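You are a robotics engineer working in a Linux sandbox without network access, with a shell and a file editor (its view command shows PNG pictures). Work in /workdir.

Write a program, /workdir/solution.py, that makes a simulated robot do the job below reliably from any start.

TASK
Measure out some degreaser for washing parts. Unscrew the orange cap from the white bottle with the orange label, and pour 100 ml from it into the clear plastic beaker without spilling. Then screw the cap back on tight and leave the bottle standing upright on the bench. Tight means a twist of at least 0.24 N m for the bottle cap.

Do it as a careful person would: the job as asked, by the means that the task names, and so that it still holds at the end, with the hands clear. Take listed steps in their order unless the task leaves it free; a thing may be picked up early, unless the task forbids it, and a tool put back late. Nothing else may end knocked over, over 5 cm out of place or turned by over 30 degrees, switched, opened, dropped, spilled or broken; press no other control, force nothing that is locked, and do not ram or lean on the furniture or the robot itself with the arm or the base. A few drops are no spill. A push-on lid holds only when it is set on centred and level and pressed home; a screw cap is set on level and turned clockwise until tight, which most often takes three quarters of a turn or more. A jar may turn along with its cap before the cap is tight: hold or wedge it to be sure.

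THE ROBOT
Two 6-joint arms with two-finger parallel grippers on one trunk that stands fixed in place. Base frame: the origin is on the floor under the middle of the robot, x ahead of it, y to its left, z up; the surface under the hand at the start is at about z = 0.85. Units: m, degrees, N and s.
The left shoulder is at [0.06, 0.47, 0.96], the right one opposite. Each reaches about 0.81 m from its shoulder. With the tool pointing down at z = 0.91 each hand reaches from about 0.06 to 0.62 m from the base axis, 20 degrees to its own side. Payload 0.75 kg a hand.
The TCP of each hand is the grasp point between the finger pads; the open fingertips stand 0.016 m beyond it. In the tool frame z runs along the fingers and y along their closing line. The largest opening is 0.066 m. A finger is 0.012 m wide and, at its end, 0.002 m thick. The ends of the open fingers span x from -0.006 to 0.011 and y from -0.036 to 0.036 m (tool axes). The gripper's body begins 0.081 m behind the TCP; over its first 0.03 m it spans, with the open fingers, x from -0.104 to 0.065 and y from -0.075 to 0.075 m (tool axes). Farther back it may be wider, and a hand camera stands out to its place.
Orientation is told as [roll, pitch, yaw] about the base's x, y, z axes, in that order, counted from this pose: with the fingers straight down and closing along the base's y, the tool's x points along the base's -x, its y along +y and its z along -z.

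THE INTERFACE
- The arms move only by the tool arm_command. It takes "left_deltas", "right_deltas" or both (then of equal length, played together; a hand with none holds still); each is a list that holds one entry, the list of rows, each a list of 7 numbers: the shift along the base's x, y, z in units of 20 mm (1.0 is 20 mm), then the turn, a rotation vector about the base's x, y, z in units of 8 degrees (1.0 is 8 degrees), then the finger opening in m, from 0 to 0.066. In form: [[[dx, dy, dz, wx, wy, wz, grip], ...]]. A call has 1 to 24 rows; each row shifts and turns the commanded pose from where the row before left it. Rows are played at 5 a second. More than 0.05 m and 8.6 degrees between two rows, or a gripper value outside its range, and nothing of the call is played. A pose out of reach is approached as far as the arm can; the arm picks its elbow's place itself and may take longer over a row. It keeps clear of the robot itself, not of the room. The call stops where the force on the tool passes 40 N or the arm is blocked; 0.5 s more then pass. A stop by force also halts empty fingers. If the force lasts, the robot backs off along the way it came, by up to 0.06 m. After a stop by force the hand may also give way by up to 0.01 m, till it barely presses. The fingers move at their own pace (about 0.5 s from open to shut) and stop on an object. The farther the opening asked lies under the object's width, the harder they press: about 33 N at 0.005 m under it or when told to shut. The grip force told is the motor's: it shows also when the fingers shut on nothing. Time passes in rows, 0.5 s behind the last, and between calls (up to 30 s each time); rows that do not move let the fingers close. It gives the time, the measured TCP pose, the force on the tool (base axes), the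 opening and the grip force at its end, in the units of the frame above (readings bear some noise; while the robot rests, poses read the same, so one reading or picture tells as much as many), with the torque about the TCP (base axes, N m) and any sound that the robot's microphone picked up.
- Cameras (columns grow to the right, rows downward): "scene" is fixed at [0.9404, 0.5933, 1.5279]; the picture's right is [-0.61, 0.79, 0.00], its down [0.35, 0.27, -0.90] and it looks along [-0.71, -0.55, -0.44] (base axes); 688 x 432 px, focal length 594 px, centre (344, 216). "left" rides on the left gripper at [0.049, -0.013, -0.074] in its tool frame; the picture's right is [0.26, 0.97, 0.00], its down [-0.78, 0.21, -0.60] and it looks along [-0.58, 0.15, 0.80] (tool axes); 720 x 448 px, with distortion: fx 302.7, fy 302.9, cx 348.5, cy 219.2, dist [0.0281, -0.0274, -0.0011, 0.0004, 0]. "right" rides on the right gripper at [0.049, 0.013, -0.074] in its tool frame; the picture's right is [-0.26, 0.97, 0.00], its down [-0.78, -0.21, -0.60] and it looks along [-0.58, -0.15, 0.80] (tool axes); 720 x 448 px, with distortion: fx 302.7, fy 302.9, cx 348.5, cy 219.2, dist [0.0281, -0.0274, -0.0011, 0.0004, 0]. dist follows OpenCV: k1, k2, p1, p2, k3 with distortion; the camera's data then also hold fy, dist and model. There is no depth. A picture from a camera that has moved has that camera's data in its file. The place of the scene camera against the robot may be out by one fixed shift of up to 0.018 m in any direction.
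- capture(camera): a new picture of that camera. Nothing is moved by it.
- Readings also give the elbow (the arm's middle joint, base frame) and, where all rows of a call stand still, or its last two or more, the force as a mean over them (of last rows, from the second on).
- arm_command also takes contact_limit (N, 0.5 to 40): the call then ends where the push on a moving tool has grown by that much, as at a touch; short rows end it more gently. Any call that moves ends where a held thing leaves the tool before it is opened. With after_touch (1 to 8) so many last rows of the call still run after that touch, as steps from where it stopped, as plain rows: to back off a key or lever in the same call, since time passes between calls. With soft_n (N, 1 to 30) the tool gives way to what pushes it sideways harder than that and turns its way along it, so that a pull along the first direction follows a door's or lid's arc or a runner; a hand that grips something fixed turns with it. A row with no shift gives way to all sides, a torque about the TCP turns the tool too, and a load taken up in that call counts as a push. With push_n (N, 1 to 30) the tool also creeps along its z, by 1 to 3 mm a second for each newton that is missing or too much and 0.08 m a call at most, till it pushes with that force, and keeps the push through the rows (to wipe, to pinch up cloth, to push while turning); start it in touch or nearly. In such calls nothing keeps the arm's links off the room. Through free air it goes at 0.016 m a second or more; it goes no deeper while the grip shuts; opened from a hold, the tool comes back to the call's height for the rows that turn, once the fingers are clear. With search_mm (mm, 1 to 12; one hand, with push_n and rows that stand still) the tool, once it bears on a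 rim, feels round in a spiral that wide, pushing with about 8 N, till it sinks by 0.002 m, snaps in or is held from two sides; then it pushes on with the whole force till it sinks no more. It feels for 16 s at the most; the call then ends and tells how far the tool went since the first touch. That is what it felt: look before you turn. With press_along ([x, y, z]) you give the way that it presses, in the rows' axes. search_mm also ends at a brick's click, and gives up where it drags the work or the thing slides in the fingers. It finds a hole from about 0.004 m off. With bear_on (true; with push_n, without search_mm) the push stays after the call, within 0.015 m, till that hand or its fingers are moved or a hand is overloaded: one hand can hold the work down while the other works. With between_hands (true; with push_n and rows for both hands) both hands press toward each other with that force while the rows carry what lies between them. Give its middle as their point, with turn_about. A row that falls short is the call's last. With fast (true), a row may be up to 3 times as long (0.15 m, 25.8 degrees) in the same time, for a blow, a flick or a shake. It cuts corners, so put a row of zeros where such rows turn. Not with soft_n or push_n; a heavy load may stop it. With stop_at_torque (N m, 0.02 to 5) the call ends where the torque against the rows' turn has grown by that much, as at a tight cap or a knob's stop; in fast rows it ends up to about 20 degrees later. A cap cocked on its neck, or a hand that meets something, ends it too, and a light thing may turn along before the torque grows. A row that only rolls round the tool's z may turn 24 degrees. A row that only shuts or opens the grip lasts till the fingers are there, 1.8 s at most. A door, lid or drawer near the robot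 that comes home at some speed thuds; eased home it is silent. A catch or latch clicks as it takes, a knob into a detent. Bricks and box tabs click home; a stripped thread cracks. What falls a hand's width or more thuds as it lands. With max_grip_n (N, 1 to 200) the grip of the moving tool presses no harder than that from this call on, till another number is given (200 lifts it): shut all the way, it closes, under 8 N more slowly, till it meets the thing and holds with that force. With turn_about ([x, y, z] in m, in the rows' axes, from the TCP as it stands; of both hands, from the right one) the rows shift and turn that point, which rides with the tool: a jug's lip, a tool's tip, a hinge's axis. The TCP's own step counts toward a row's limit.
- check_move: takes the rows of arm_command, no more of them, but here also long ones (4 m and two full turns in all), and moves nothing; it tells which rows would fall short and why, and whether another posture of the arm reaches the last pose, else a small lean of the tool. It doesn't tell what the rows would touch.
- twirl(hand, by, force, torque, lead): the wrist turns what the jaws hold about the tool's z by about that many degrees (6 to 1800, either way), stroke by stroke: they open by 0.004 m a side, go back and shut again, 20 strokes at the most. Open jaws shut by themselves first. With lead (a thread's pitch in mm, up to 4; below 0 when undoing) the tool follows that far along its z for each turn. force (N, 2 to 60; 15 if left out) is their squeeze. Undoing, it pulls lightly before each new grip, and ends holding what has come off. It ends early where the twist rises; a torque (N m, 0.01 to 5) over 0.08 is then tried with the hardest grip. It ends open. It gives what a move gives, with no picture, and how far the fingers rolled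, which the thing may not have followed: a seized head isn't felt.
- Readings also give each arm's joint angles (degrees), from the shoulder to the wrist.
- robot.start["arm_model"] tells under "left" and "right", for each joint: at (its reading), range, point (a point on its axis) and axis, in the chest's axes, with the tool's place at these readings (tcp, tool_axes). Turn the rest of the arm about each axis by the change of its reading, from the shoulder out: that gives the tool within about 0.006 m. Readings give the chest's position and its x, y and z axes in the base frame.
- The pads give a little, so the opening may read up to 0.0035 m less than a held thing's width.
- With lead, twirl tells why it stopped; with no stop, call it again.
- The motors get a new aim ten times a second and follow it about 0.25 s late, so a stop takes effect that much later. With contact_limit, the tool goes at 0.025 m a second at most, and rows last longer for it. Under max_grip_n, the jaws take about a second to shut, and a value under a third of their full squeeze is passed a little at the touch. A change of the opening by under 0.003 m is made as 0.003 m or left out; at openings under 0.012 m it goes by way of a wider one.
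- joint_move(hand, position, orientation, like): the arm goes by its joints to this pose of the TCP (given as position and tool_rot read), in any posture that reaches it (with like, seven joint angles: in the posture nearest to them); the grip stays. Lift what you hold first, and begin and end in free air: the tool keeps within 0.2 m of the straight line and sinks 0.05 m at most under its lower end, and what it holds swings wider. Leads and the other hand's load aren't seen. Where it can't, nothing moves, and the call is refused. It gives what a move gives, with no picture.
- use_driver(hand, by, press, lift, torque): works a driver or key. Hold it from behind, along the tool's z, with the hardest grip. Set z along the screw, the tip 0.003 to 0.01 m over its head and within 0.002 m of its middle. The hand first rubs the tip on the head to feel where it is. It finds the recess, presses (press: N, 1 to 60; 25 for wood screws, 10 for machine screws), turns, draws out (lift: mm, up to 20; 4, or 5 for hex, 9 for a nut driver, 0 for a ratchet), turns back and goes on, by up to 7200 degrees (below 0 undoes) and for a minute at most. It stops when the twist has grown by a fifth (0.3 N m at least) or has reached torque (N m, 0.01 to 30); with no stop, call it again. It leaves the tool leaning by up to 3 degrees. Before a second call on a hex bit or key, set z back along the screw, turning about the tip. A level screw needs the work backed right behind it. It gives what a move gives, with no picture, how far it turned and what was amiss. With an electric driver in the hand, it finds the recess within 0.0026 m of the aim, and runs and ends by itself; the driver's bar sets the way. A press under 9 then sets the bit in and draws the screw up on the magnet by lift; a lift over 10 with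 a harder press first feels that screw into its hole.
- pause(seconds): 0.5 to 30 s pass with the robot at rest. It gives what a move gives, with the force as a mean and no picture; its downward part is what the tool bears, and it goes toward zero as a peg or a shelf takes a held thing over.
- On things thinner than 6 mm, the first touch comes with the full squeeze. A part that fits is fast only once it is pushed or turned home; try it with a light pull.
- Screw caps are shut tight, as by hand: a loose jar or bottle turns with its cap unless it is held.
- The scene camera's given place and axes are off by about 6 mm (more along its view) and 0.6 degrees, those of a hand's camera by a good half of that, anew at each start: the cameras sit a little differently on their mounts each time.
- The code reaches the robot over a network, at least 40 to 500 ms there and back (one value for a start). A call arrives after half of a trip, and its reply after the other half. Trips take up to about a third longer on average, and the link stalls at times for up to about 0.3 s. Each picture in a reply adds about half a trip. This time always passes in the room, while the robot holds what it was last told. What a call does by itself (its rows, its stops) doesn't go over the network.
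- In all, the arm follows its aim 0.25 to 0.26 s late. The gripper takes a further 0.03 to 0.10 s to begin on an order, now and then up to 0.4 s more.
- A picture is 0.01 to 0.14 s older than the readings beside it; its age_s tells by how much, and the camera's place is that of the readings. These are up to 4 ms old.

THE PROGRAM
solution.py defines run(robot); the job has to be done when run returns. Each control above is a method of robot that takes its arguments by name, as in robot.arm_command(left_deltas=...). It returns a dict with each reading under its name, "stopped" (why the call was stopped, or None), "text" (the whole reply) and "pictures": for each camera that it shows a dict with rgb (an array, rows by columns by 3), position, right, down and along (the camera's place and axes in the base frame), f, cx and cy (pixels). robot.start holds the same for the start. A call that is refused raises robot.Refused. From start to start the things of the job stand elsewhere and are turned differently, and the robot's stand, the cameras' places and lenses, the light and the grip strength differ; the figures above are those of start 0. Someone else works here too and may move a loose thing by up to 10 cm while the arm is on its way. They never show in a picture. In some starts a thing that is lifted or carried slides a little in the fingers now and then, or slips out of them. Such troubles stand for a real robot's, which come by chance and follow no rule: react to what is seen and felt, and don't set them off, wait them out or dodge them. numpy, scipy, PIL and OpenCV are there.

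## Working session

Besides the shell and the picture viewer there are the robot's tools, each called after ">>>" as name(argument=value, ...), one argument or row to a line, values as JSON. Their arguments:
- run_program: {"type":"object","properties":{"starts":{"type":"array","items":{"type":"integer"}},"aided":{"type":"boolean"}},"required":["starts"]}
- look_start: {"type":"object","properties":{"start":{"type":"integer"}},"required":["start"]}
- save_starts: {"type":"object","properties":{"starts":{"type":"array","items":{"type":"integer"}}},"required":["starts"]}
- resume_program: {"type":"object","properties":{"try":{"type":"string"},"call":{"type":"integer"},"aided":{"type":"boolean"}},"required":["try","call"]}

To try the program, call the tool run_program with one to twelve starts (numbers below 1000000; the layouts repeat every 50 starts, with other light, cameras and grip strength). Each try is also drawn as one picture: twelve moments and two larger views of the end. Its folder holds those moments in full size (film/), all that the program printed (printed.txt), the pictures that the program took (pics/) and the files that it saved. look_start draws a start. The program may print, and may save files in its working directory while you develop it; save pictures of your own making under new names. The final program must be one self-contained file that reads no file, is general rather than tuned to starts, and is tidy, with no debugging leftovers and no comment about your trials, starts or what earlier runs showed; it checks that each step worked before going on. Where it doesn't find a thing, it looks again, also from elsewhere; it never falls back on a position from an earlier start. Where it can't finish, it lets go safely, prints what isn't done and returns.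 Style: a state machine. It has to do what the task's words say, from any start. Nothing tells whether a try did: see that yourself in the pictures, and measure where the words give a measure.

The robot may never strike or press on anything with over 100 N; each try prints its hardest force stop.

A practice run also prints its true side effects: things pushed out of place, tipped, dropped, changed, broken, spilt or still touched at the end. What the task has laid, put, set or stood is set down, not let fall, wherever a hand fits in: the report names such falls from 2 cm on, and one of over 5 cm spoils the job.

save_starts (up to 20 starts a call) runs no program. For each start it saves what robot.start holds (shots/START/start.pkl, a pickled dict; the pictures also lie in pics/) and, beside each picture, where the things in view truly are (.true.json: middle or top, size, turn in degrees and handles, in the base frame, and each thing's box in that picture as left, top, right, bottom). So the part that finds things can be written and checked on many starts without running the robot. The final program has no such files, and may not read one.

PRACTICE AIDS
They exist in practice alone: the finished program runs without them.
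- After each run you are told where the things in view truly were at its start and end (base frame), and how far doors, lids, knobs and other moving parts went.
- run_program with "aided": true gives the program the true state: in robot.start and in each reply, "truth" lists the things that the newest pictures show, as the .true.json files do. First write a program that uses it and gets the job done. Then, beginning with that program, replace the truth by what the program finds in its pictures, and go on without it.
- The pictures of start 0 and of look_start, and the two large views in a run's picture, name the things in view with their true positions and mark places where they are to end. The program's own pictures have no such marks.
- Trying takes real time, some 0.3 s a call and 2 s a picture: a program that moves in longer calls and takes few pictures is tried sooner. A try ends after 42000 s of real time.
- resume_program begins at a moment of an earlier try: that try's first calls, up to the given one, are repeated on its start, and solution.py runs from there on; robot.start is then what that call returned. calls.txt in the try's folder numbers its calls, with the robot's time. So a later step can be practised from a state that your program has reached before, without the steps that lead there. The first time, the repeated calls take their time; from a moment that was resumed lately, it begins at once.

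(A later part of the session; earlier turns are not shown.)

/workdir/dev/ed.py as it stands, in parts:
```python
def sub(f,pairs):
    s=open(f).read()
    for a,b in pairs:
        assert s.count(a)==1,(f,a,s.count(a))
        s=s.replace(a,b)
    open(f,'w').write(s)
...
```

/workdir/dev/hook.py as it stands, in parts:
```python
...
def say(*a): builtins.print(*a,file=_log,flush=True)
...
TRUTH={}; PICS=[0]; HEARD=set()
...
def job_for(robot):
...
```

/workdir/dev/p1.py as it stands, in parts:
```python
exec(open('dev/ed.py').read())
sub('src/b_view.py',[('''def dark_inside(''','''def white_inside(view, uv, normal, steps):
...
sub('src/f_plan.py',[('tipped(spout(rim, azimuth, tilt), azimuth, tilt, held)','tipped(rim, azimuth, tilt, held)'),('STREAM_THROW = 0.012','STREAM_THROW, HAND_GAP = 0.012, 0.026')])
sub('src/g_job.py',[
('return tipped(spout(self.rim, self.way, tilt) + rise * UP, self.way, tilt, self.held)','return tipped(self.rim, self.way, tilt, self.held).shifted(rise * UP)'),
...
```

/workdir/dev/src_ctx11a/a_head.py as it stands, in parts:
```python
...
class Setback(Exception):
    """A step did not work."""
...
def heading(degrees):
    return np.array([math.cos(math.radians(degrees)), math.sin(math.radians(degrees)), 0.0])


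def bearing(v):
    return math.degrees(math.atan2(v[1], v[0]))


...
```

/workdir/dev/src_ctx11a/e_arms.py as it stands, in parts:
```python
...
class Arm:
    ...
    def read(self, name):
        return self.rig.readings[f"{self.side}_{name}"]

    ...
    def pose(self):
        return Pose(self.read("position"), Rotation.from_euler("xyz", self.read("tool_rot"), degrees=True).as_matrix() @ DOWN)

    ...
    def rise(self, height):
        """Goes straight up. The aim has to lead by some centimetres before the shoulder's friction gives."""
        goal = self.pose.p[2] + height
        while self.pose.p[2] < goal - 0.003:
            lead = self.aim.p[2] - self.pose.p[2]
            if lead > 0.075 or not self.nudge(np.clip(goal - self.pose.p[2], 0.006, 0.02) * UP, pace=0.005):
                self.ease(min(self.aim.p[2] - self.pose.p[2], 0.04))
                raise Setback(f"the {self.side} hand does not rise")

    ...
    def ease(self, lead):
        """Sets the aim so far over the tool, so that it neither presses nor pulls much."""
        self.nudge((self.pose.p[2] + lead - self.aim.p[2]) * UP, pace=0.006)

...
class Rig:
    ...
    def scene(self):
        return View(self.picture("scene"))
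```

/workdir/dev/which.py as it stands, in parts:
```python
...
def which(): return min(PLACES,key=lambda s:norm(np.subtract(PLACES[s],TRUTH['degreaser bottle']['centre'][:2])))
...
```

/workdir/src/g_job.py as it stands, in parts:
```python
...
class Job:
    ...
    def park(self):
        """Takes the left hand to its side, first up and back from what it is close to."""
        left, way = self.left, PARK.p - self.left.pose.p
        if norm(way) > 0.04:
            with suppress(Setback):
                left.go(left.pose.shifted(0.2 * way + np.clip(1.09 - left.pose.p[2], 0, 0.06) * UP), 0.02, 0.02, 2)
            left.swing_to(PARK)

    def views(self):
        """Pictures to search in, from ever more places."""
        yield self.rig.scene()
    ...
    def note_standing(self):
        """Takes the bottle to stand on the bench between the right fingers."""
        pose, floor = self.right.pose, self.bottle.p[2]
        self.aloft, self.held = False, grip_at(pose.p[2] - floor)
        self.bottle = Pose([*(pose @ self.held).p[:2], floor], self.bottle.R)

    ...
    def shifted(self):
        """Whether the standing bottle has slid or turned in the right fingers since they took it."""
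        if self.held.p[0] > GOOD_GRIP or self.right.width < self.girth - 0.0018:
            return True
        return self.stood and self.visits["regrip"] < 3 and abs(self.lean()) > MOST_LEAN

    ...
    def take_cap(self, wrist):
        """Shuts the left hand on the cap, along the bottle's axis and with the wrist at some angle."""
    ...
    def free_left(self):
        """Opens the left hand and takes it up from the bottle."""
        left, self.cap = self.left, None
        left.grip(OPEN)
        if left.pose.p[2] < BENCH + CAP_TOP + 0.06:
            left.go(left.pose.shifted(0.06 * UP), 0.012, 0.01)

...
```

```bash
cd /workdir && cat > /tmp/p.py <<'EOF'
exec(open('dev/ed.py').read())
g='src/g_job.py'
sub(g,[('''        with suppress(Setback):
            self.raise_right(0.138)
        self.free_left()
''','''        with suppress(Setback):
            self.raise_right(0.138)
        if self.astride:
            raise Setback("the right hand does not slide off the bottle")
        self.free_left()
''')])
sub('src/e_arms.py',[("if lead > 0.075 or","if lead > 0.12 or")])
EOF
python /tmp/p.py
cat > dev/e19.py <<'EOF'
def rel(j):
    t=TRUTH; b=np.array(t['degreaser bottle']['centre']); f=heading(bearing(j.right.pose.axis))
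    return f"true tilt={t['degreaser bottle']['tilt']} at={b} centre along={(b-j.right.pose.p)@f*1000:.0f} h={(j.right.pose.p[2]-.85)*1000:.0f} w={j.right.width} q={j.right.read('joint angles')[3]}"
def run(robot):
    j=job_for(robot); R=j.right; s=which()
    d={13:.035,26:.035,9:.045,2:.05,5:.02,22:.01,28:.03}[s]
    real_raise,real_free,real_grasp=j.raise_right,j.free_left,j.grasp
    def grasp():
        j.bottle=j.bottle.shifted(-.006*heading(j.azimuth)); return real_grasp()
    def centre():
        del j.centre
        if d: R.nudge(d*heading(bearing(R.pose.axis)),pace=.006)
        j.note_standing(); j.rig.scene(); say('DRAGGED',d,rel(j)); return j.centre
    def unscrew():
        j.take_cap(0); j.left.ease(-.004); j.tight=j.dosed=True; j.rig.scene(); say('HELD',rel(j)); return j.let_go
    real_nudge=R.nudge
    def nudge(*a,**k):
        r=real_nudge(*a,**k)
        if j.tight: say('   n',f'z={R.pose.p[2]:.4f} lead={R.aim.p[2]-R.pose.p[2]:.3f} F={R.read("ft_force")} left z={j.left.pose.p[2]:.4f}')
        return r
    def raise_right(h):
        try: real_raise(h)
        finally: j.rig.scene(); say('RAISED',h,rel(j))
    j.centre,j.unscrew,j.raise_right,j.grasp,R.nudge=centre,unscrew,raise_right,grasp,nudge
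    j.run()
EOF
dev/mk.sh dev/hook.py dev/which.py dev/e19.py
```

```text
(no output)
```

>>> run_program(
  starts=[13,26,9,2,55,22,28],
  aided=true,
)

```text
start 13: the program ran to its end; ended at 196 s after 128 calls; force stops 0; side effects: degreaser tipped; picture: runs/060_start13/film.png
truly, at the start (base frame, m): degreaser bottle middle [0.549, 0.072, 0.944], turned -97.0 degrees; wash beaker middle [0.447, -0.133, 0.895], turned 76.0 degrees; bottle cap middle [0.549, 0.072, 1.033], turned -97.0 degrees
truly, at the end (base frame, m): degreaser bottle middle [0.436, -0.266, 0.884], turned -21.0 degrees; wash beaker middle [0.444, -0.128, 0.895], turned 74.0 degrees; nail brush middle [0.63, -0.42, 0.867], turned -7.0 degrees; microfibre cloth middle [0.48, -0.562, 0.853], its own corners [[0.37, -0.467, 0.854], [0.385, -0.669, 0.853], [0.589, -0.657, 0.855], [0.575, -0.452, 0.856]], 100% lying open; lock ring middle [0.65, -0.33, 0.9], turned -90.0 degrees; bottle cap middle [0.467, -0.182, 0.884], turned -21.0 degrees; charging plug middle [0.73, -0.553, 0.856], turned 97.0 degrees; sponge middle [0.58, -0.73, 0.866]; bike battery middle [0.865, -0.46, 0.895], turned -90.0 degrees; tin lid middle [0.85, -0.33, 0.876], turned -80.0 degrees; charging lead middle [0.799, -0.646, 0.854]; test lead plug middle [0.641, 0.566, 0.855], turned 96.0 degrees; grease tin middle [0.85, -0.33, 0.864], turned -80.0 degrees; wiring harness middle [0.645, 0.239, 0.857], turned 163.0 degrees; yellow-ringed harness brake connector middle [0.657, 0.228, 0.864], turned -121.0 degrees; harness branch middle [0.679, 0.249, 0.869]
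truly, parts that move: left brake handle turns from 0 (shut) to 22 (open) degrees: -0 at the start, -0 to -0 on the way, -0 at the end; right brake handle turns from 0 (shut) to 22 (open) degrees: -0 at the start, -0 to -0 on the way, -0 at the end; charger power switch turns from 0 (shut) to 44 (open) degrees: -0 at the start, -0 to -0 on the way, -0 at the end
41 the bottle has shifted in the fingers
50 shut_right: the right hand has no good hold of the bottle
74 approach: the right hand does not see the bottle
87 approach: the right hand does not see the bottle
96 approach: the right hand does not see the bottle
115 approach: the right hand does not see the bottle
124 approach: the right hand does not see the bottle
128 Not done: the dose is not poured (about 0 ml are in the beaker); the cap is not screwed back on tight; the bottle was not seen standing free

start 26: the program ran to its end; ended at 231 s after 190 calls; force stops 0; side effects: none; picture: runs/060_start26/film.png
truly, at the start (base frame, m): degreaser bottle middle [0.442, 0.093, 0.944], turned -6.0 degrees; wash beaker middle [0.577, -0.163, 0.895], turned 133.0 degrees; bottle cap middle [0.442, 0.093, 1.033], turned -6.0 degrees
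truly, at the end (base frame, m): degreaser bottle middle [0.416, 0.188, 0.944], turned -5.0 degrees; wash beaker middle [0.577, -0.163, 0.895], turned 133.0 degrees; bottle cap middle [0.416, 0.188, 1.033], turned -5.0 degrees; yellow harness brake connector middle [0.649, 0.189, 0.865], turned -60.0 degrees; blue-ringed harness throttle connector middle [0.659, 0.203, 0.868], turned -80.0 degrees; green harness display connector middle [0.67, 0.201, 0.876], turned -59.0 degrees; yellow-ringed harness brake connector middle [0.657, 0.228, 0.864], turned -121.0 degrees; wiring harness middle [0.645, 0.239, 0.857], turned 163.0 degrees; test lead plug middle [0.641, 0.566, 0.855], turned 96.0 degrees; harness branch middle [0.679, 0.249, 0.869]; harness branch middle [0.682, 0.244, 0.865]; harness main connector middle [0.694, 0.188, 0.856], turned 56.0 degrees; harness cable middle [0.69, 0.219, 0.859]; harness branch middle [0.683, 0.247, 0.858]; right brake handle middle [0.713, 0.106, 0.862], turned to -0.0 degrees (shut 0.0, open 22.0); harness branch middle [0.689, 0.24, 0.859]
truly, parts that move: left brake handle turns from 0 (shut) to 22 (open) degrees: -0 at the start, -0 to -0 on the way, -0 at the end; right brake handle turns from 0 (shut) to 22 (open) degrees: -0 at the start, -0 to -0 on the way, -0 at the end
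42 the bottle has shifted in the fingers
62 the bottle has shifted in the fingers
71 shut_right: the right hand has no good hold of the bottle
190 Done: about 0 ml poured, cap tight, bottle standing

start 9: the program ran to its end; ended at 198 s after 117 calls; force stops 0; side effects: none; picture: runs/060_start9/film.png
truly, at the start (base frame, m): degreaser bottle middle [0.425, 0.138, 0.944], turned -125.0 degrees; wash beaker middle [0.539, -0.21, 0.895], turned 43.0 degrees; bottle cap middle [0.425, 0.138, 1.033], turned -125.0 degrees; microfibre cloth middle [0.48, -0.512, 0.853], its own corners [[0.37, -0.417, 0.854], [0.385, -0.619, 0.853], [0.589, -0.607, 0.855], [0.576, -0.402, 0.856]], 100% lying open; nail brush middle [0.62, -0.37, 0.867], turned -5.0 degrees
truly, at the end (base frame, m): degreaser bottle middle [0.451, 0.205, 0.944], turned -124.0 degrees; wash beaker middle [0.539, -0.21, 0.895], turned 43.0 degrees; bottle cap middle [0.451, 0.205, 1.034], turned -124.0 degrees; yellow harness brake connector middle [0.649, 0.239, 0.865], turned -60.0 degrees; green harness display connector middle [0.67, 0.251, 0.876], turned -59.0 degrees; yellow-ringed harness brake connector middle [0.657, 0.278, 0.864], turned -121.0 degrees; wiring harness middle [0.645, 0.289, 0.857], turned 163.0 degrees; right brake handle middle [0.713, 0.156, 0.862], turned to -0.0 degrees (shut 0.0, open 22.0); harness main connector middle [0.694, 0.238, 0.856], turned 56.0 degrees; harness branch middle [0.679, 0.299, 0.869]; harness cable middle [0.69, 0.269, 0.859]; harness branch middle [0.682, 0.294, 0.865]; harness branch middle [0.683, 0.297, 0.858]; harness branch middle [0.689, 0.29, 0.859]; left brake handle middle [0.733, 0.038, 0.862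], turned to -0.0 degrees (shut 0.0, open 22.0); test lead plug middle [0.641, 0.616, 0.855], turned 96.0 degrees
truly, parts that move: right brake handle turns from 0 (shut) to 22 (open) degrees: -0 at the start, -0 to -0 on the way, -0 at the end; left brake handle turns from 0 (shut) to 22 (open) degrees: -0 at the start, -0 to -0 on the way, -0 at the end
35 the bottle has shifted in the fingers
44 the bottle has shifted in the fingers
69 the bottle has shifted in the fingers
117 Done: about 0 ml poured, cap tight, bottle standing

start 2: the program ran to its end; ended at 177 s after 94 calls; force stops 0; side effects: none; picture: runs/060_start2/film.png
truly, at the start (base frame, m): degreaser bottle middle [0.408, 0.056, 0.944], turned -26.0 degrees; wash beaker middle [0.473, -0.075, 0.895], turned -170.0 degrees; bottle cap middle [0.408, 0.056, 1.033], turned -26.0 degrees; yellow harness brake connector middle [0.599, 0.189, 0.865], turned -60.0 degrees; blue-ringed harness throttle connector middle [0.609, 0.203, 0.868], turned -80.0 degrees; green harness display connector middle [0.62, 0.201, 0.876], turned -59.0 degrees; yellow-ringed harness brake connector middle [0.607, 0.228, 0.864], turned -121.0 degrees; wiring harness middle [0.595, 0.239, 0.857], turned 163.0 degrees; harness branch middle [0.629, 0.249, 0.869]; harness branch middle [0.632, 0.244, 0.865]; harness branch middle [0.633, 0.247, 0.858]; harness cable middle [0.64, 0.218, 0.859]
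truly, at the end (base frame, m): degreaser bottle middle [0.412, 0.191, 0.944], turned 9.0 degrees; wash beaker middle [0.473, -0.075, 0.895], turned -170.0 degrees; bottle cap middle [0.412, 0.191, 1.034], turned 9.0 degrees; yellow harness brake connector middle [0.599, 0.189, 0.865], turned -60.0 degrees; blue-ringed harness throttle connector middle [0.609, 0.203, 0.868], turned -80.0 degrees; green harness display connector middle [0.62, 0.201, 0.876], turned -59.0 degrees; wiring harness middle [0.595, 0.239, 0.857], turned 163.0 degrees; right brake handle middle [0.663, 0.105, 0.862], turned to -0.0 degrees (shut 0.0, open 22.0); harness branch middle [0.632, 0.244, 0.865]; test lead plug middle [0.591, 0.566, 0.855], turned 96.0 degrees; harness cable middle [0.64, 0.218, 0.859]; left brake handle middle [0.683, -0.013, 0.862], turned to -0.0 degrees (shut 0.0, open 22.0); brake lever lead middle [0.699, 0.058, 0.855]; left brake lever middle [0.702, 0.052, 0.865], turned -90.0 degrees; right brake lever middle [0.725, 0.13, 0.865], turned -90.0 degrees; left brake plug middle [0.718, 0.076, 0.854], turned 26.0 degrees
truly, parts that move: left brake handle turns from 0 (shut) to 22 (open) degrees: -0 at the start, -0 to -0 on the way, -0 at the end; right brake handle turns from 0 (shut) to 22 (open) degrees: -0 at the start, -0 to -0 on the way, -0 at the end; right barrel adjuster turns from 0 (shut) to 1800 (open) degrees: 0 at the start, 0 to 0 on the way, 0 at the end; left barrel adjuster turns from 0 (shut) to 1800 (open) degrees: 0 at the start, 0 to 0 on the way, 0 at the end
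44 the bottle has shifted in the fingers
94 Done: about 0 ml poured, cap tight, bottle standing

start 55: the program ran to its end; ended at 131 s after 93 calls; force stops 0; side effects: none; picture: runs/060_start55/film.png
truly, at the start (base frame, m): degreaser bottle middle [0.38, 0.169, 0.944], turned 26.0 degrees; wash beaker middle [0.361, 0.015, 0.895], turned 126.0 degrees; bottle cap middle [0.38, 0.169, 1.033], turned 26.0 degrees; microfibre cloth middle [0.43, -0.512, 0.853], its own corners [[0.32, -0.417, 0.854], [0.335, -0.619, 0.853], [0.539, -0.607, 0.855], [0.526, -0.402, 0.856]], 100% lying open; wiring harness middle [0.595, 0.289, 0.857], turned 163.0 degrees; yellow-ringed harness brake connector middle [0.607, 0.278, 0.864], turned -121.0 degrees; nail brush middle [0.57, -0.37, 0.867], turned -5.0 degrees; blue-ringed harness throttle connector middle [0.609, 0.253, 0.868], turned -80.0 degrees; yellow harness brake connector middle [0.599, 0.239, 0.865], turned -60.0 degrees; green harness display connector middle [0.62, 0.251, 0.876], turned -59.0 degrees; harness branch middle [0.629, 0.299, 0.869]; harness branch middle [0.632, 0.294, 0.865]; harness branch middle [0.633, 0.297, 0.858]; sponge middle [0.53, -0.68, 0.866]; harness cable middle [0.64, 0.269, 0.859]; lock ring middle [0.6, -0.28, 0.9], turned -90.0 degrees
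truly, at the end (base frame, m): degreaser bottle middle [0.383, 0.177, 0.944], turned 34.0 degrees; wash beaker middle [0.361, 0.015, 0.895], turned 126.0 degrees; bottle cap middle [0.383, 0.177, 1.034], turned 34.0 degrees; wiring harness middle [0.595, 0.289, 0.857], turned 163.0 degrees; yellow-ringed harness brake connector middle [0.607, 0.278, 0.864], turned -121.0 degrees; harness branch middle [0.629, 0.299, 0.869]; yellow harness brake connector middle [0.599, 0.239, 0.865], turned -60.0 degrees; harness branch middle [0.632, 0.294, 0.865]; green harness display connector middle [0.62, 0.251, 0.876], turned -59.0 degrees; test lead plug middle [0.591, 0.616, 0.855], turned 96.0 degrees; harness branch middle [0.639, 0.29, 0.859]; harness cable middle [0.64, 0.269, 0.859]; right brake handle middle [0.663, 0.156, 0.862], turned to -0.0 degrees (shut 0.0, open 22.0); chainring middle [0.747, 0.44, 0.86], turned 95.0 degrees; left brake handle middle [0.683, 0.038, 0.862], turned to -0.0 degrees (shut 0.0, open 22.0); brake lever lead middle [0.699, 0.108, 0.855]
truly, parts that move: left brake handle turns from 0 (shut) to 22 (open) degrees: -0 at the start, -0 to -0 on the way, -0 at the end; right brake handle turns from 0 (shut) to 22 (open) degrees: -0 at the start, -0 to -0 on the way, -0 at the end; right barrel adjuster turns from 0 (shut) to 1800 (open) degrees: 0 at the start, 0 to 0 on the way, 0 at the end
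93 Done: about 0 ml poured, cap tight, bottle standing

start 22: the program ran to its end; ended at 123 s after 92 calls; force stops 0; side effects: none; picture: runs/060_start22/film.png
truly, at the start (base frame, m): degreaser bottle middle [0.526, 0.085, 0.944], turned 116.0 degrees; wash beaker middle [0.496, -0.203, 0.895], turned 136.0 degrees; bottle cap middle [0.526, 0.085, 1.033], turned 116.0 degrees
truly, at the end (base frame, m): degreaser bottle middle [0.447, 0.186, 0.944], turned 126.0 degrees; wash beaker middle [0.496, -0.203, 0.895], turned 136.0 degrees; bottle cap middle [0.447, 0.186, 1.033], turned 126.0 degrees; yellow harness brake connector middle [0.699, 0.189, 0.865], turned -60.0 degrees; blue-ringed harness throttle connector middle [0.709, 0.203, 0.868], turned -80.0 degrees; green harness display connector middle [0.72, 0.201, 0.876], turned -59.0 degrees; harness branch middle [0.729, 0.249, 0.869]; test lead plug middle [0.691, 0.566, 0.855], turned 96.0 degrees; harness branch middle [0.732, 0.244, 0.865]; harness cable middle [0.74, 0.219, 0.859]; harness branch middle [0.733, 0.247, 0.858]; right brake handle middle [0.763, 0.106, 0.862], turned to -0.0 degrees (shut 0.0, open 22.0); harness branch middle [0.739, 0.24, 0.859]
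truly, parts that move: left brake handle turns from 0 (shut) to 22 (open) degrees: -0 at the start, -0 to -0 on the way, -0 at the end; right brake handle turns from 0 (shut) to 22 (open) degrees: -0 at the start, -0 to -0 on the way, -0 at the end; right barrel adjuster turns from 0 (shut) to 1800 (open) degrees: 0 at the start, 0 to 0 on the way, 0 at the end; left barrel adjuster turns from 0 (shut) to 1800 (open) degrees: 0 at the start, 0 to 0 on the way, 0 at the end
92 Done: about 0 ml poured, cap tight, bottle standing

start 28: the program ran to its end; ended at 158 s after 129 calls; force stops 2, the hardest at 40 N; side effects: degreaser is still touched; picture: runs/060_start28/film.png
truly, at the start (base frame, m): degreaser bottle middle [0.495, 0.157, 0.944], turned -81.0 degrees; wash beaker middle [0.419, -0.214, 0.895], turned 112.0 degrees; microfibre cloth middle [0.48, -0.562, 0.853], its own corners [[0.37, -0.467, 0.854], [0.385, -0.669, 0.853], [0.589, -0.657, 0.855], [0.576, -0.452, 0.856]], 100% lying open; nail brush middle [0.62, -0.42, 0.867], turned -5.0 degrees; handlebar display middle [0.483, 0.9, 0.865], turned -90.0 degrees
truly, at the end (base frame, m): degreaser bottle middle [0.4, 0.206, 0.944], turned -71.0 degrees; wash beaker middle [0.419, -0.214, 0.895], turned 112.0 degrees; bottle cap middle [0.4, 0.206, 1.033], turned -71.0 degrees; yellow harness brake connector middle [0.649, 0.189, 0.865], turned -60.0 degrees; wiring harness middle [0.645, 0.239, 0.857], turned 163.0 degrees; yellow-ringed harness brake connector middle [0.657, 0.228, 0.864], turned -121.0 degrees; blue-ringed harness throttle connector middle [0.659, 0.203, 0.868], turned -80.0 degrees; green harness display connector middle [0.67, 0.201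, 0.876], turned -59.0 degrees; harness branch middle [0.679, 0.249, 0.869]; harness branch middle [0.682, 0.244, 0.865]; harness branch middle [0.683, 0.247, 0.858]; harness cable middle [0.69, 0.219, 0.859]; harness branch middle [0.689, 0.24, 0.859]; harness main connector middle [0.694, 0.188, 0.856], turned 56.0 degrees; right brake handle middle [0.713, 0.106, 0.862], turned to -0.0 degrees (shut 0.0, open 22.0); right brake lever middle [0.775, 0.13, 0.865], turned -90.0 degrees
truly, parts that move: right brake handle turns from 0 (shut) to 22 (open) degrees: -0 at the start, -0 to -0 on the way, -0 at the end; left brake handle turns from 0 (shut) to 22 (open) degrees: -0 at the start, -0 to -0 on the way, -0 at the end; right barrel adjuster turns from 0 (shut) to 1800 (open) degrees: 0 at the start, 0 to 0 on the way, 0 at the end; left barrel adjuster turns from 0 (shut) to 1800 (open) degrees: 0 at the start, 0 to 0 on the way, 0 at the end
107 let_go: the right hand does not slide off the bottle
115 let_go: the right hand does not slide off the bottle
124 let_go: the right hand does not slide off the bottle
129 Not done: the bottle was not seen standing free
```

```bash
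cd /workdir; for s in 13 26 9 2 55 22 28; do echo "=== $s"; grep  "^   n\|HELD\|RAISED\|PRINT\|!!" runs/060_start$s/log.txt | cut -c1-200; done
```

```text
=== 13
PRINT the bottle has shifted in the fingers
PRINT shut_right: the right hand has no good hold of the bottle
RAISED 0.163 true tilt=1 at=[0.538 0.072 0.972] centre along=7 h=170 w=0.0661 q=52.7
PRINT approach: the right hand does not see the bottle
PRINT approach: the right hand does not see the bottle
PRINT approach: the right hand does not see the bottle
PRINT approach: the right hand does not see the bottle
PRINT approach: the right hand does not see the bottle
PRINT Not done: the dose is not poured (about 0 ml are in the beaker); the cap is not screwed back on tight; the bottle was not seen standing free
=== 26
PRINT the bottle has shifted in the fingers
PRINT the bottle has shifted in the fingers
PRINT shut_right: the right hand has no good hold of the bottle
RAISED 0.163 true tilt=0 at=[0.403 0.205 0.944] centre along=49 h=169 w=0.066 q=71.0
HELD true tilt=0 at=[0.415 0.188 0.944] centre along=2 h=84 w=0.0627 q=60.5
   n z=0.9194 lead=0.037 F=[4.4, 11.6, -7.2] left z=1.0426
   n z=0.9290 lead=0.047 F=[5.2, 11.7, -10.2] left z=1.0426
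   n z=0.9479 lead=0.049 F=[3.3, 6.6, -10.3] left z=1.0426
   n z=0.9656 lead=0.051 F=[-1.0, -0.9, -9.7] left z=1.0428
   n z=0.9861 lead=0.050 F=[-1.2, -0.7, -9.5] left z=1.0428
   n z=0.9947 lead=0.050 F=[-0.5, 2.2, -10.4] left z=1.0428
RAISED 0.138 true tilt=1 at=[0.415 0.188 0.944] centre along=-0 h=145 w=0.066 q=58.7
   n z=1.0141 lead=0.050 F=[0.4, 2.1, -9.1] left z=1.0997
   n z=1.0197 lead=0.051 F=[-1.2, -0.1, -8.0] left z=1.0998
RAISED 0.163 true tilt=0 at=[0.416 0.188 0.944] centre along=-2 h=170 w=0.066 q=56.0
   n z=1.0740 lead=0.033 F=[9.4, 19.4, -2.6] left z=1.1000
PRINT Done: about 0 ml poured, cap tight, bottle standing
=== 9
PRINT the bottle has shifted in the fingers
PRINT the bottle has shifted in the fingers
PRINT the bottle has shifted in the fingers
HELD true tilt=0 at=[0.451 0.205 0.944] centre along=5 h=97 w=0.0634 q=46.1
   n z=0.9403 lead=0.037 F=[-4.9, -6.5, -4.4] left z=1.0437
   n z=0.9443 lead=0.053 F=[5.7, 9.0, -10.9] left z=1.0437
   n z=0.9634 lead=0.054 F=[-0.6, 0.3, -9.0] left z=1.0437
   n z=0.9827 lead=0.055 F=[-1.3, 0.7, -8.5] left z=1.0437
   n z=0.9926 lead=0.055 F=[-0.9, 0.6, -9.6] left z=1.0437
RAISED 0.138 true tilt=0 at=[0.45  0.205 0.944] centre along=1 h=143 w=0.0659 q=43.0
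   n z=1.0127 lead=0.055 F=[-0.3, 1.4, -7.9] left z=1.1018
   n z=1.0182 lead=0.055 F=[-0.3, 1.7, -8.5] left z=1.1019
RAISED 0.163 true tilt=0 at=[0.451 0.205 0.944] centre along=-1 h=168 w=0.0659 q=40.0
   n z=1.0699 lead=0.037 F=[11.3, 20.3, -3.3] left z=1.1019
PRINT Done: about 0 ml poured, cap tight, bottle standing
=== 2
PRINT the bottle has shifted in the fingers
HELD true tilt=0 at=[0.412 0.191 0.944] centre along=9 h=77 w=0.0634 q=63.1
   n z=0.9202 lead=0.037 F=[6.7, 18.0, -9.4] left z=1.0422
   n z=0.9330 lead=0.044 F=[8.0, 15.7, -10.4] left z=1.0422
   n z=0.9506 lead=0.047 F=[0.1, 0.7, -9.0] left z=1.0420
   n z=0.9702 lead=0.047 F=[-0.1, -2.0, -7.5] left z=1.0420
   n z=0.9891 lead=0.048 F=[-1.6, -1.2, -8.6] left z=1.0420
   n z=0.9982 lead=0.045 F=[1.1, 1.8, -7.5] left z=1.0420
RAISED 0.138 true tilt=0 at=[0.412 0.191 0.944] centre along=6 h=148 w=0.066 q=61.5
   n z=1.0123 lead=0.047 F=[0.2, -0.6, -9.0] left z=1.0991
   n z=1.0177 lead=0.047 F=[-1.3, -1.2, -8.4] left z=1.0993
RAISED 0.163 true tilt=0 at=[0.412 0.191 0.944] centre along=5 h=168 w=0.066 q=60.7
   n z=1.0653 lead=0.031 F=[7.9, 16.9, -2.3] left z=1.0994
PRINT Done: about 0 ml poured, cap tight, bottle standing
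=== 55
HELD true tilt=0 at=[0.383 0.178 0.944] centre along=-5 h=69 w=0.0632 q=53.3
   n z=0.9143 lead=0.034 F=[3.7, 18.6, -8.1] left z=1.0409
   n z=0.9262 lead=0.042 F=[7.4, 23.7, -11.4] left z=1.0410
   n z=0.9420 lead=0.046 F=[1.6, 8.8, -8.8] left z=1.0410
   n z=0.9600 lead=0.048 F=[0.4, 3.2, -10.1] left z=1.0409
   n z=0.9823 lead=0.046 F=[-2.6, -2.8, -8.6] left z=1.0409
   n z=0.9890 lead=0.045 F=[-1.8, -1.3, -8.6] left z=1.0409
RAISED 0.138 true tilt=0 at=[0.383 0.177 0.944] centre along=-9 h=139 w=0.0661 q=51.7
   n z=1.0069 lead=0.045 F=[-1.3, -3.5, -8.6] left z=1.0961
   n z=1.0122 lead=0.046 F=[-2.9, -2.0, -8.2] left z=1.0962
RAISED 0.163 true tilt=0 at=[0.383 0.177 0.944] centre along=-11 h=162 w=0.0661 q=49.5
   n z=1.0604 lead=0.031 F=[4.7, 22.5, -3.8] left z=1.0964
PRINT Done: about 0 ml poured, cap tight, bottle standing
=== 22
HELD true tilt=1 at=[0.446 0.186 0.944] centre along=5 h=90 w=0.0634 q=57.5
   n z=0.9324 lead=0.037 F=[-5.5, -7.1, -5.2] left z=1.0407
   n z=0.9380 lead=0.052 F=[-1.9, -0.6, -9.9] left z=1.0407
   n z=0.9611 lead=0.048 F=[8.4, 13.2, -10.3] left z=1.0407
   n z=0.9770 lead=0.053 F=[-1.7, -0.5, -10.2] left z=1.0407
   n z=0.9871 lead=0.054 F=[-0.3, 1.2, -9.7] left z=1.0407
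RAISED 0.138 true tilt=0 at=[0.446 0.186 0.944] centre along=3 h=137 w=0.066 q=55.9
   n z=1.0113 lead=0.049 F=[-1.2, 0.6, -8.6] left z=1.0935
RAISED 0.163 true tilt=0 at=[0.447 0.186 0.944] centre along=1 h=161 w=0.066 q=53.7
   n z=1.0622 lead=0.032 F=[10.0, 16.9, -3.3] left z=1.0937
PRINT Done: about 0 ml poured, cap tight, bottle standing
=== 28
HELD true tilt=6 at=[0.398 0.199 0.946] centre along=11 h=72 w=0.0633 q=61.8
   n z=0.9204 lead=0.030 F=[2.8, 18.2, -5.9] left z=1.0457
   n z=0.9219 lead=0.048 F=[8.2, 25.3, -15.0] left z=1.0457
   n z=0.9313 lead=0.059 F=[5.4, 19.8, -15.6] left z=1.0457
   n z=0.9330 lead=0.077 F=[4.9, 16.3, -21.1] left z=1.0457
   n z=0.9334 lead=0.097 F=[8.1, 24.2, -28.6] left z=1.0457
  [105] !! arm_command ['stops so far: 1, the hardest at 40 N', 'stopped in row 4 (right hand): the force on the tool passed its limit at 40 N (the readings are from after the stop); the commanded pos
   n z=0.9337 lead=0.000 F=[3.4, 10.4, 0.0] left z=1.0458
   n z=0.9339 lead=-0.000 F=[2.3, 3.8, 0.2] left z=1.0459
RAISED 0.138 true tilt=6 at=[0.398 0.2   0.946] centre along=8 h=84 w=0.066 q=61.4
PRINT let_go: the right hand does not slide off the bottle
   n z=0.9332 lead=0.020 F=[0.0, 1.0, -7.3] left z=1.0458
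   n z=0.9353 lead=0.038 F=[3.6, 6.9, -14.0] left z=1.0457
   n z=0.9377 lead=0.056 F=[5.6, 11.0, -20.5] left z=1.0457
   n z=0.9386 lead=0.075 F=[9.8, 17.5, -25.7] left z=1.0457
  [113] !! arm_command ['stops so far: 2, the hardest at 40 N', 'stopped in row 4 (right hand): the force on the tool passed its limit at 40 N (the readings are from after the stop); the commanded pos
   n z=0.9444 lead=0.000 F=[3.1, 6.8, -0.9] left z=1.0457
   n z=0.9443 lead=0.000 F=[3.5, 6.4, -0.3] left z=1.0457
RAISED 0.138 true tilt=6 at=[0.399 0.201 0.946] centre along=4 h=94 w=0.066 q=58.0
PRINT let_go: the right hand does not slide off the bottle
   n z=0.9413 lead=0.023 F=[-4.7, -6.4, -5.6] left z=1.0457
   n z=0.9414 lead=0.043 F=[3.7, 7.4, -14.7] left z=1.0457
   n z=0.9466 lead=0.058 F=[5.7, 10.0, -18.9] left z=1.0457
   n z=0.9545 lead=0.070 F=[10.3, 20.4, -26.5] left z=1.0457
   n z=0.9627 lead=0.082 F=[11.2, 21.0, -28.8] left z=1.0457
  [122] !! arm_command ['stops so far: 3, the hardest at 40 N', 'stopped in row 4 (right hand): the arm was blocked (hand on the other arm); the commanded pose is now the measured one']
   n z=0.9710 lead=0.000 F=[2.4, 6.2, -1.4] left z=1.0500
   n z=0.9709 lead=0.000 F=[0.8, 5.0, -1.4] left z=1.0499
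RAISED 0.138 true tilt=5 at=[0.4   0.203 0.95 ] centre along=-1 h=121 w=0.066 q=49.3
PRINT let_go: the right hand does not slide off the bottle
PRINT Not done: the bottle was not seen standing free
```

```bash
cd /workdir; grep -v "sight_\|find_leaning" runs/060_start13/log.txt | awk '/grasp/{f=1} f' | sed 's/ker=.*//' | cut -c1-330 | head -30; echo; grep -v "sight_\|find_leaning" runs/060_start26/log.txt | awk '/grasp/{f=1} f' | sed 's/ker=.*//' | cut -c1-330 | head -44
```

```text
== 33 t=39.6 grasp
== 39 t=48.7 shut_right
[41 t=53.1] note_standing held=136.5 b=[0.5208 0.0676 0.8574] right p=[0.5276 0.0815 0.9939] aim-p=[-1. -1.  6.] w=0.0645 q=[58.4, 49.0, 0.0, 60.5, 70.5, -35.4, -67.3] tle=[0.545, 0.07, 0.945]/3/-96 cap=[0.541, 0.068, 1.034]/3/-96 
== 41 t=53.1 bring
== 41 t=53.1 regrip
PRINT the bottle has shifted in the fingers
[43 t=54.2] lean -2.2 right p=[0.5274 0.0814 0.994 ] aim-p=[-1. -1. -5.] w=0.0643 q=[58.4, 49.0, 0.0, 60.8, 69.3, -35.6, -65.9] tle=[0.545, 0.07, 0.945]/3/-96 cap=[0.541, 0.068, 1.034]/3/-96 
== 48 t=70.2 shut_right
[50 t=74.6] SETBACK the right hand has no good hold of the bottle left p=[0.3119 0.2772 1.2271] aim-p=[-1. -2. -2.] w=0.066 q=[23.9, -19.5, 0.0, 83.7, 21.8, 89.5, -30.4] right p=[0.5261 0.0771 0.9934] aim-p=[-2.  1.  8.] w=0.0661 q=[58.3, 47.2, 0.0, 59.3, 86.7, -33.2, -83.3] tle=[0.541, 0.067, 0.945]/3/-96 cap=[0.537, 0.065, 1.0
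PRINT shut_right: the right hand has no good hold of the bottle
== 50 t=74.6 take_stock
RAISED 0.163 true tilt=1 at=[0.538 0.072 0.972] centre along=7 h=170 w=0.0661 q=52.7
== 58 t=85.7 survey
[69 t=102.7] survey [ 0.7271 -0.5103  0.85  ] [ 0.4259 -0.1112  0.9495] tle=[0.451, 0.036, 1.05]/1/-95 cap=[0.45, 0.037, 1.14]/1/-95 
== 69 t=102.7 approach
  [70] ~~ heard: thud, thud
[74 t=110.0] SETBACK the right hand does not see the bottle left p=[0.3138 0.2755 1.2239] aim-p=[-3. -1.  1.] w=0.066 q=[24.3, -18.9, 0.0, 83.7, 21.4, 89.5, -30.4] right p=[ 0.531  -0.4708  1.029 ] aim-p=[0. 0. 1.] w=0.066 q=[7.7, -2.6, 0.0, 129.8, 42.9, -27.8, -34.4] tle=[0.436, -0.266, 0.884]/90/-21 cap=[0.467, -0.182, 0.884]/
PRINT approach: the right hand does not see the bottle
== 74 t=110.0 take_stock
== 75 t=111.8 survey
[82 t=124.9] survey [ 0.6839 -0.4852  0.85  ] [ 0.4227 -0.106   0.9495] tle=[0.436, -0.266, 0.884]/90/-21 cap=[0.467, -0.182, 0.884]/90/-21 
== 82 t=124.9 approach
[87 t=129.6] SETBACK the right hand does not see the bottle left p=[0.3134 0.2743 1.2241] aim-p=[-3.  1.  1.] w=0.066 q=[24.4, -18.8, 0.0, 83.5, 21.7, 89.6, -30.2] right p=[ 0.4861 -0.4528  1.0272] aim-p=[ 1. -1.  3.] w=0.066 q=[11.7, -10.1, 0.0, 138.6, 44.2, -30.0, -34.5] tle=[0.436, -0.266, 0.884]/90/-21 cap=[0.467, -0.182, 0.
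PRINT approach: the right hand does not see the bottle
== 87 t=129.6 take_stock
== 88 t=131.4 survey
[91 t=133.4] survey [ 0.6919 -0.4446  0.85  ] [ 0.4227 -0.106   0.9495] tle=[0.436, -0.266, 0.884]/90/-21 cap=[0.467, -0.182, 0.884]/90/-21 
== 91 t=133.4 approach
[96 t=142.1] SETBACK the right hand does not see the bottle left p=[0.3127 0.2745 1.2245] aim-p=[-2.  0.  0.] w=0.066 q=[24.3, -19.0, 0.0, 83.7, 21.8, 89.5, -30.2] right p=[ 0.4939 -0.4237  1.0283] aim-p=[-0. -0.  1.] w=0.066 q=[15.1, -8.6, 0.0, 136.6, 44.2, -29.4, -34.6] tle=[0.436, -0.266, 0.884]/90/-21 cap=[0.467, -0.182, 0.8
PRINT approach: the right hand does not see the bottle

== 34 t=37.5 grasp
== 40 t=46.5 shut_right
[42 t=50.9] note_standing held=127.5 b=[0.4223 0.0706 0.8552] right p=[0.4277 0.09   0.9827] aim-p=[-1. -1. 14.] w=0.0642 q=[60.4, 35.2, 0.0, 86.9, 29.0, -26.7, -28.7] tle=[0.44, 0.092, 0.944]/1/-2 cap=[0.439, 0.09, 1.034]/1/-2 
== 42 t=50.9 bring
== 42 t=50.9 regrip
PRINT the bottle has shifted in the fingers
[44 t=52.5] lean -0.4 right p=[0.4277 0.09   0.9827] aim-p=[-1. -1. -5.] w=0.0642 q=[60.4, 35.7, 0.0, 87.3, 26.8, -28.8, -26.2] tle=[0.44, 0.092, 0.944]/1/-2 cap=[0.439, 0.09, 1.034]/1/-2 
== 49 t=64.5 shut_right
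[51 t=66.8] note_standing held=80.1 b=[0.4233 0.0758 0.8552] right p=[0.4273 0.0881 0.9353] aim-p=[1. 1. 6.] w=0.0636 q=[60.4, 40.1, 0.0, 88.3, 24.1, -31.9, -22.8] tle=[0.443, 0.092, 0.944]/0/-1 cap=[0.443, 0.092, 1.034]/0/-1 
== 51 t=66.8 bring
[52 t=66.8] look_round [ 0.5474 -0.172   0.9392] to_room=[ 0.031   0.0167 -0.    ] bench=0.8502 edge=0.321 gap=0.102 tle=[0.443, 0.092, 0.944]/0/-1 cap=[0.443, 0.092, 1.033]/0/-1 
[57 t=73.5] lift right p=[0.4269 0.0866 0.9584] aim-p=[ 1.  2. 43.] w=0.0634 q=[60.4, 36.3, 0.0, 87.6, 31.3, -25.1, -30.4]
[60 t=77.9] haul right p=[0.3844 0.1624 0.9852] aim-p=[-12.   3. -45.] w=0.0638 q=[66.2, 45.8, 0.0, 74.9, 20.9, -36.1, -21.8]
   land from right p=[0.3844 0.1624 0.9852] aim-p=[-12.   3. -45.] w=0.06 to right p=[0.3842 0.1625 0.9851] aim-p=[-11.   3. -57.] w=0.06
[62 t=79.8] note_standing held=129.9 b=[0.3961 0.1642 0.8552] right p=[0.3842 0.1625 0.9851] aim-p=[-11.   3. -57.] w=0.0638 q=[66.2, 45.9, 0.0, 74.9, 20.7, -36.3, -21.6] tle=[0.408, 0.173, 0.946]/6/6 cap=[0.401, 0.178, 1.035]/6/6 
== 62 t=79.8 bring
== 62 t=79.8 regrip
PRINT the bottle has shifted in the fingers
[64 t=82.2] lean -0.7 right p=[0.3841 0.1618 0.9859] aim-p=[-11.   3.  -6.] w=0.0638 q=[66.3, 44.1, 0.0, 75.1, 24.3, -30.8, -25.3] tle=[0.407, 0.173, 0.946]/6/5 cap=[0.399, 0.177, 1.035]/6/5 
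== 69 t=93.7 shut_right
[71 t=96.3] SETBACK the right hand has no good hold of the bottle left p=[0.3107 0.2769 1.2281] aim-p=[-0. -2. -3.] w=0.066 q=[24.2, -19.7, 0.0, 83.7, 21.7, 89.5, -30.0] right p=[0.3667 0.1667 0.9222] aim-p=[-0.  0. 11.] w=0.0 q=[67.7, 48.1, 0.0, 75.8, 25.8, -28.7, -25.5] tle=[0.403, 0.205, 0.944]/0/-4 cap=[0.403, 0.205, 1.033]/
PRINT shut_right: the right hand has no good hold of the bottle
== 71 t=96.3 take_stock
RAISED 0.163 true tilt=0 at=[0.403 0.205 0.944] centre along=49 h=169 w=0.066 q=71.0
== 82 t=110.6 survey
[83 t=110.6] survey [0.3755 0.1954 0.85  ] [ 0.5479 -0.1728  0.941 ] tle=[0.403, 0.205, 0.944]/0/-4 cap=[0.403, 0.205, 1.033]/0/-4 
== 83 t=110.6 approach
[88 t=116.2] hover err=13.6 cap=[0.3857 0.2013 1.0396] ax=[0. 0.] tle=[0.403, 0.205, 0.944]/0/-4 cap=[0.403, 0.205, 1.033]/0/-4 
[89 t=116.2] look_round [ 0.5581 -0.1665  0.9414] to_room=[ 0.0209  0.0102 -0.    ] bench=0.8524 edge=0.326 gap=0.060 tle=[0.403, 0.205, 0.944]/0/-4 cap=[0.403, 0.205, 1.033]/0/-4 
[97 t=124.6] hover err=11.1 cap=[0.3934 0.2093 1.0388] ax=[-0.0373  0.0565] tle=[0.403, 0.205, 0.944]/0/-4 cap=[0.403, 0.205, 1.033]/0/-4 
== 97 t=124.6 straddle
[98 t=124.6] look_round [ 0.5658 -0.1587  0.9413] to_room=[ 0.0131  0.0025 -0.    ] bench=0.8523 edge=0.340 gap=0.060 tle=[0.403, 0.205, 0.944]/0/-4 cap=[0.403, 0.205, 1.033]/0/-4 
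[103 t=129.7] hover err=2.6 cap=[0.3956 0.2105 1.039 ] ax=[-0.0314  0.0637] tle=[0.403, 0.205, 0.944]/0/-4 cap=[0.403, 0.205, 1.033]/0/-4 
[111 t=137.9] hover err=1.9 cap=[0.397  0.2103 1.0377] ax=[-0.0617  0.0386] tle=[0.403, 0.205, 0.944]/0/-4 cap=[0.403, 0.205, 1.033]/0/-4 
[118 t=144.4] hover err=2.1 cap=[0.3952 0.2114 1.0383] ax=[-0.0583  0.0436] tle=[0.403, 0.205, 0.944]/0/-4 cap=[0.403, 0.205, 1.033]/0/-4 
[122 t=148.0] hover err=0.4 cap=[0.3955 0.2113 1.0385] ax=[-0.0559  0.0452] tle=[0.403, 0.205, 0.944]/0/-4 cap=[0.403, 0.205, 1.033]/0/-4 
== 122 t=148.0 grasp
== 128 t=156.8 shut_right
[130 t=159.0] note_standing held=66.3 b=[0.3965 0.1979 0.856 ] right p=[0.394  0.2029 0.9223] aim-p=[ 4.  2. 10.] w=0.0636 q=[66.7, 58.5, 0.0, 58.3, 26.4, -26.9, -27.6] tle=[0.403, 0.201, 0.944]/0/-4 cap=[0.403, 0.201, 1.034]/0/-4 
== 130 t=159.0 bring
[131 t=159.0] look_round [ 0.5582 -0.1582  0.9404] to_room=[ 0.0205  0.0023 -0.    ] bench=0.8514 edge=0.336 gap=0.060 tle=[0.403, 0.201, 0.944]/0/-4 cap=[0.403, 0.201, 1.034]/0/-4 
[138 t=168.7] lift right p=[0.3875 0.1726 0.9341] aim-p=[ 3.  2. 54.] w=0.0629 q=[66.0, 49.9, 0.0, 71.1, 24.2, -27.3, -25.7]
[139 t=169.5] haul right p=[0.3877 0.1654 0.9428] aim-p=[ 2. -1. 54.] w=0.0627 q=[66.0, 49.4, 0.0, 73.6, 21.4, -33.6, -22.0]
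   land from right p=[0.3877 0.1654 0.9428] aim-p=[ 2. -1. 54.] w=0.0627  to right p=[0.387  0.1624 0.9354] aim-p=[3. 2. 1.] w=0.0629 q=[
```

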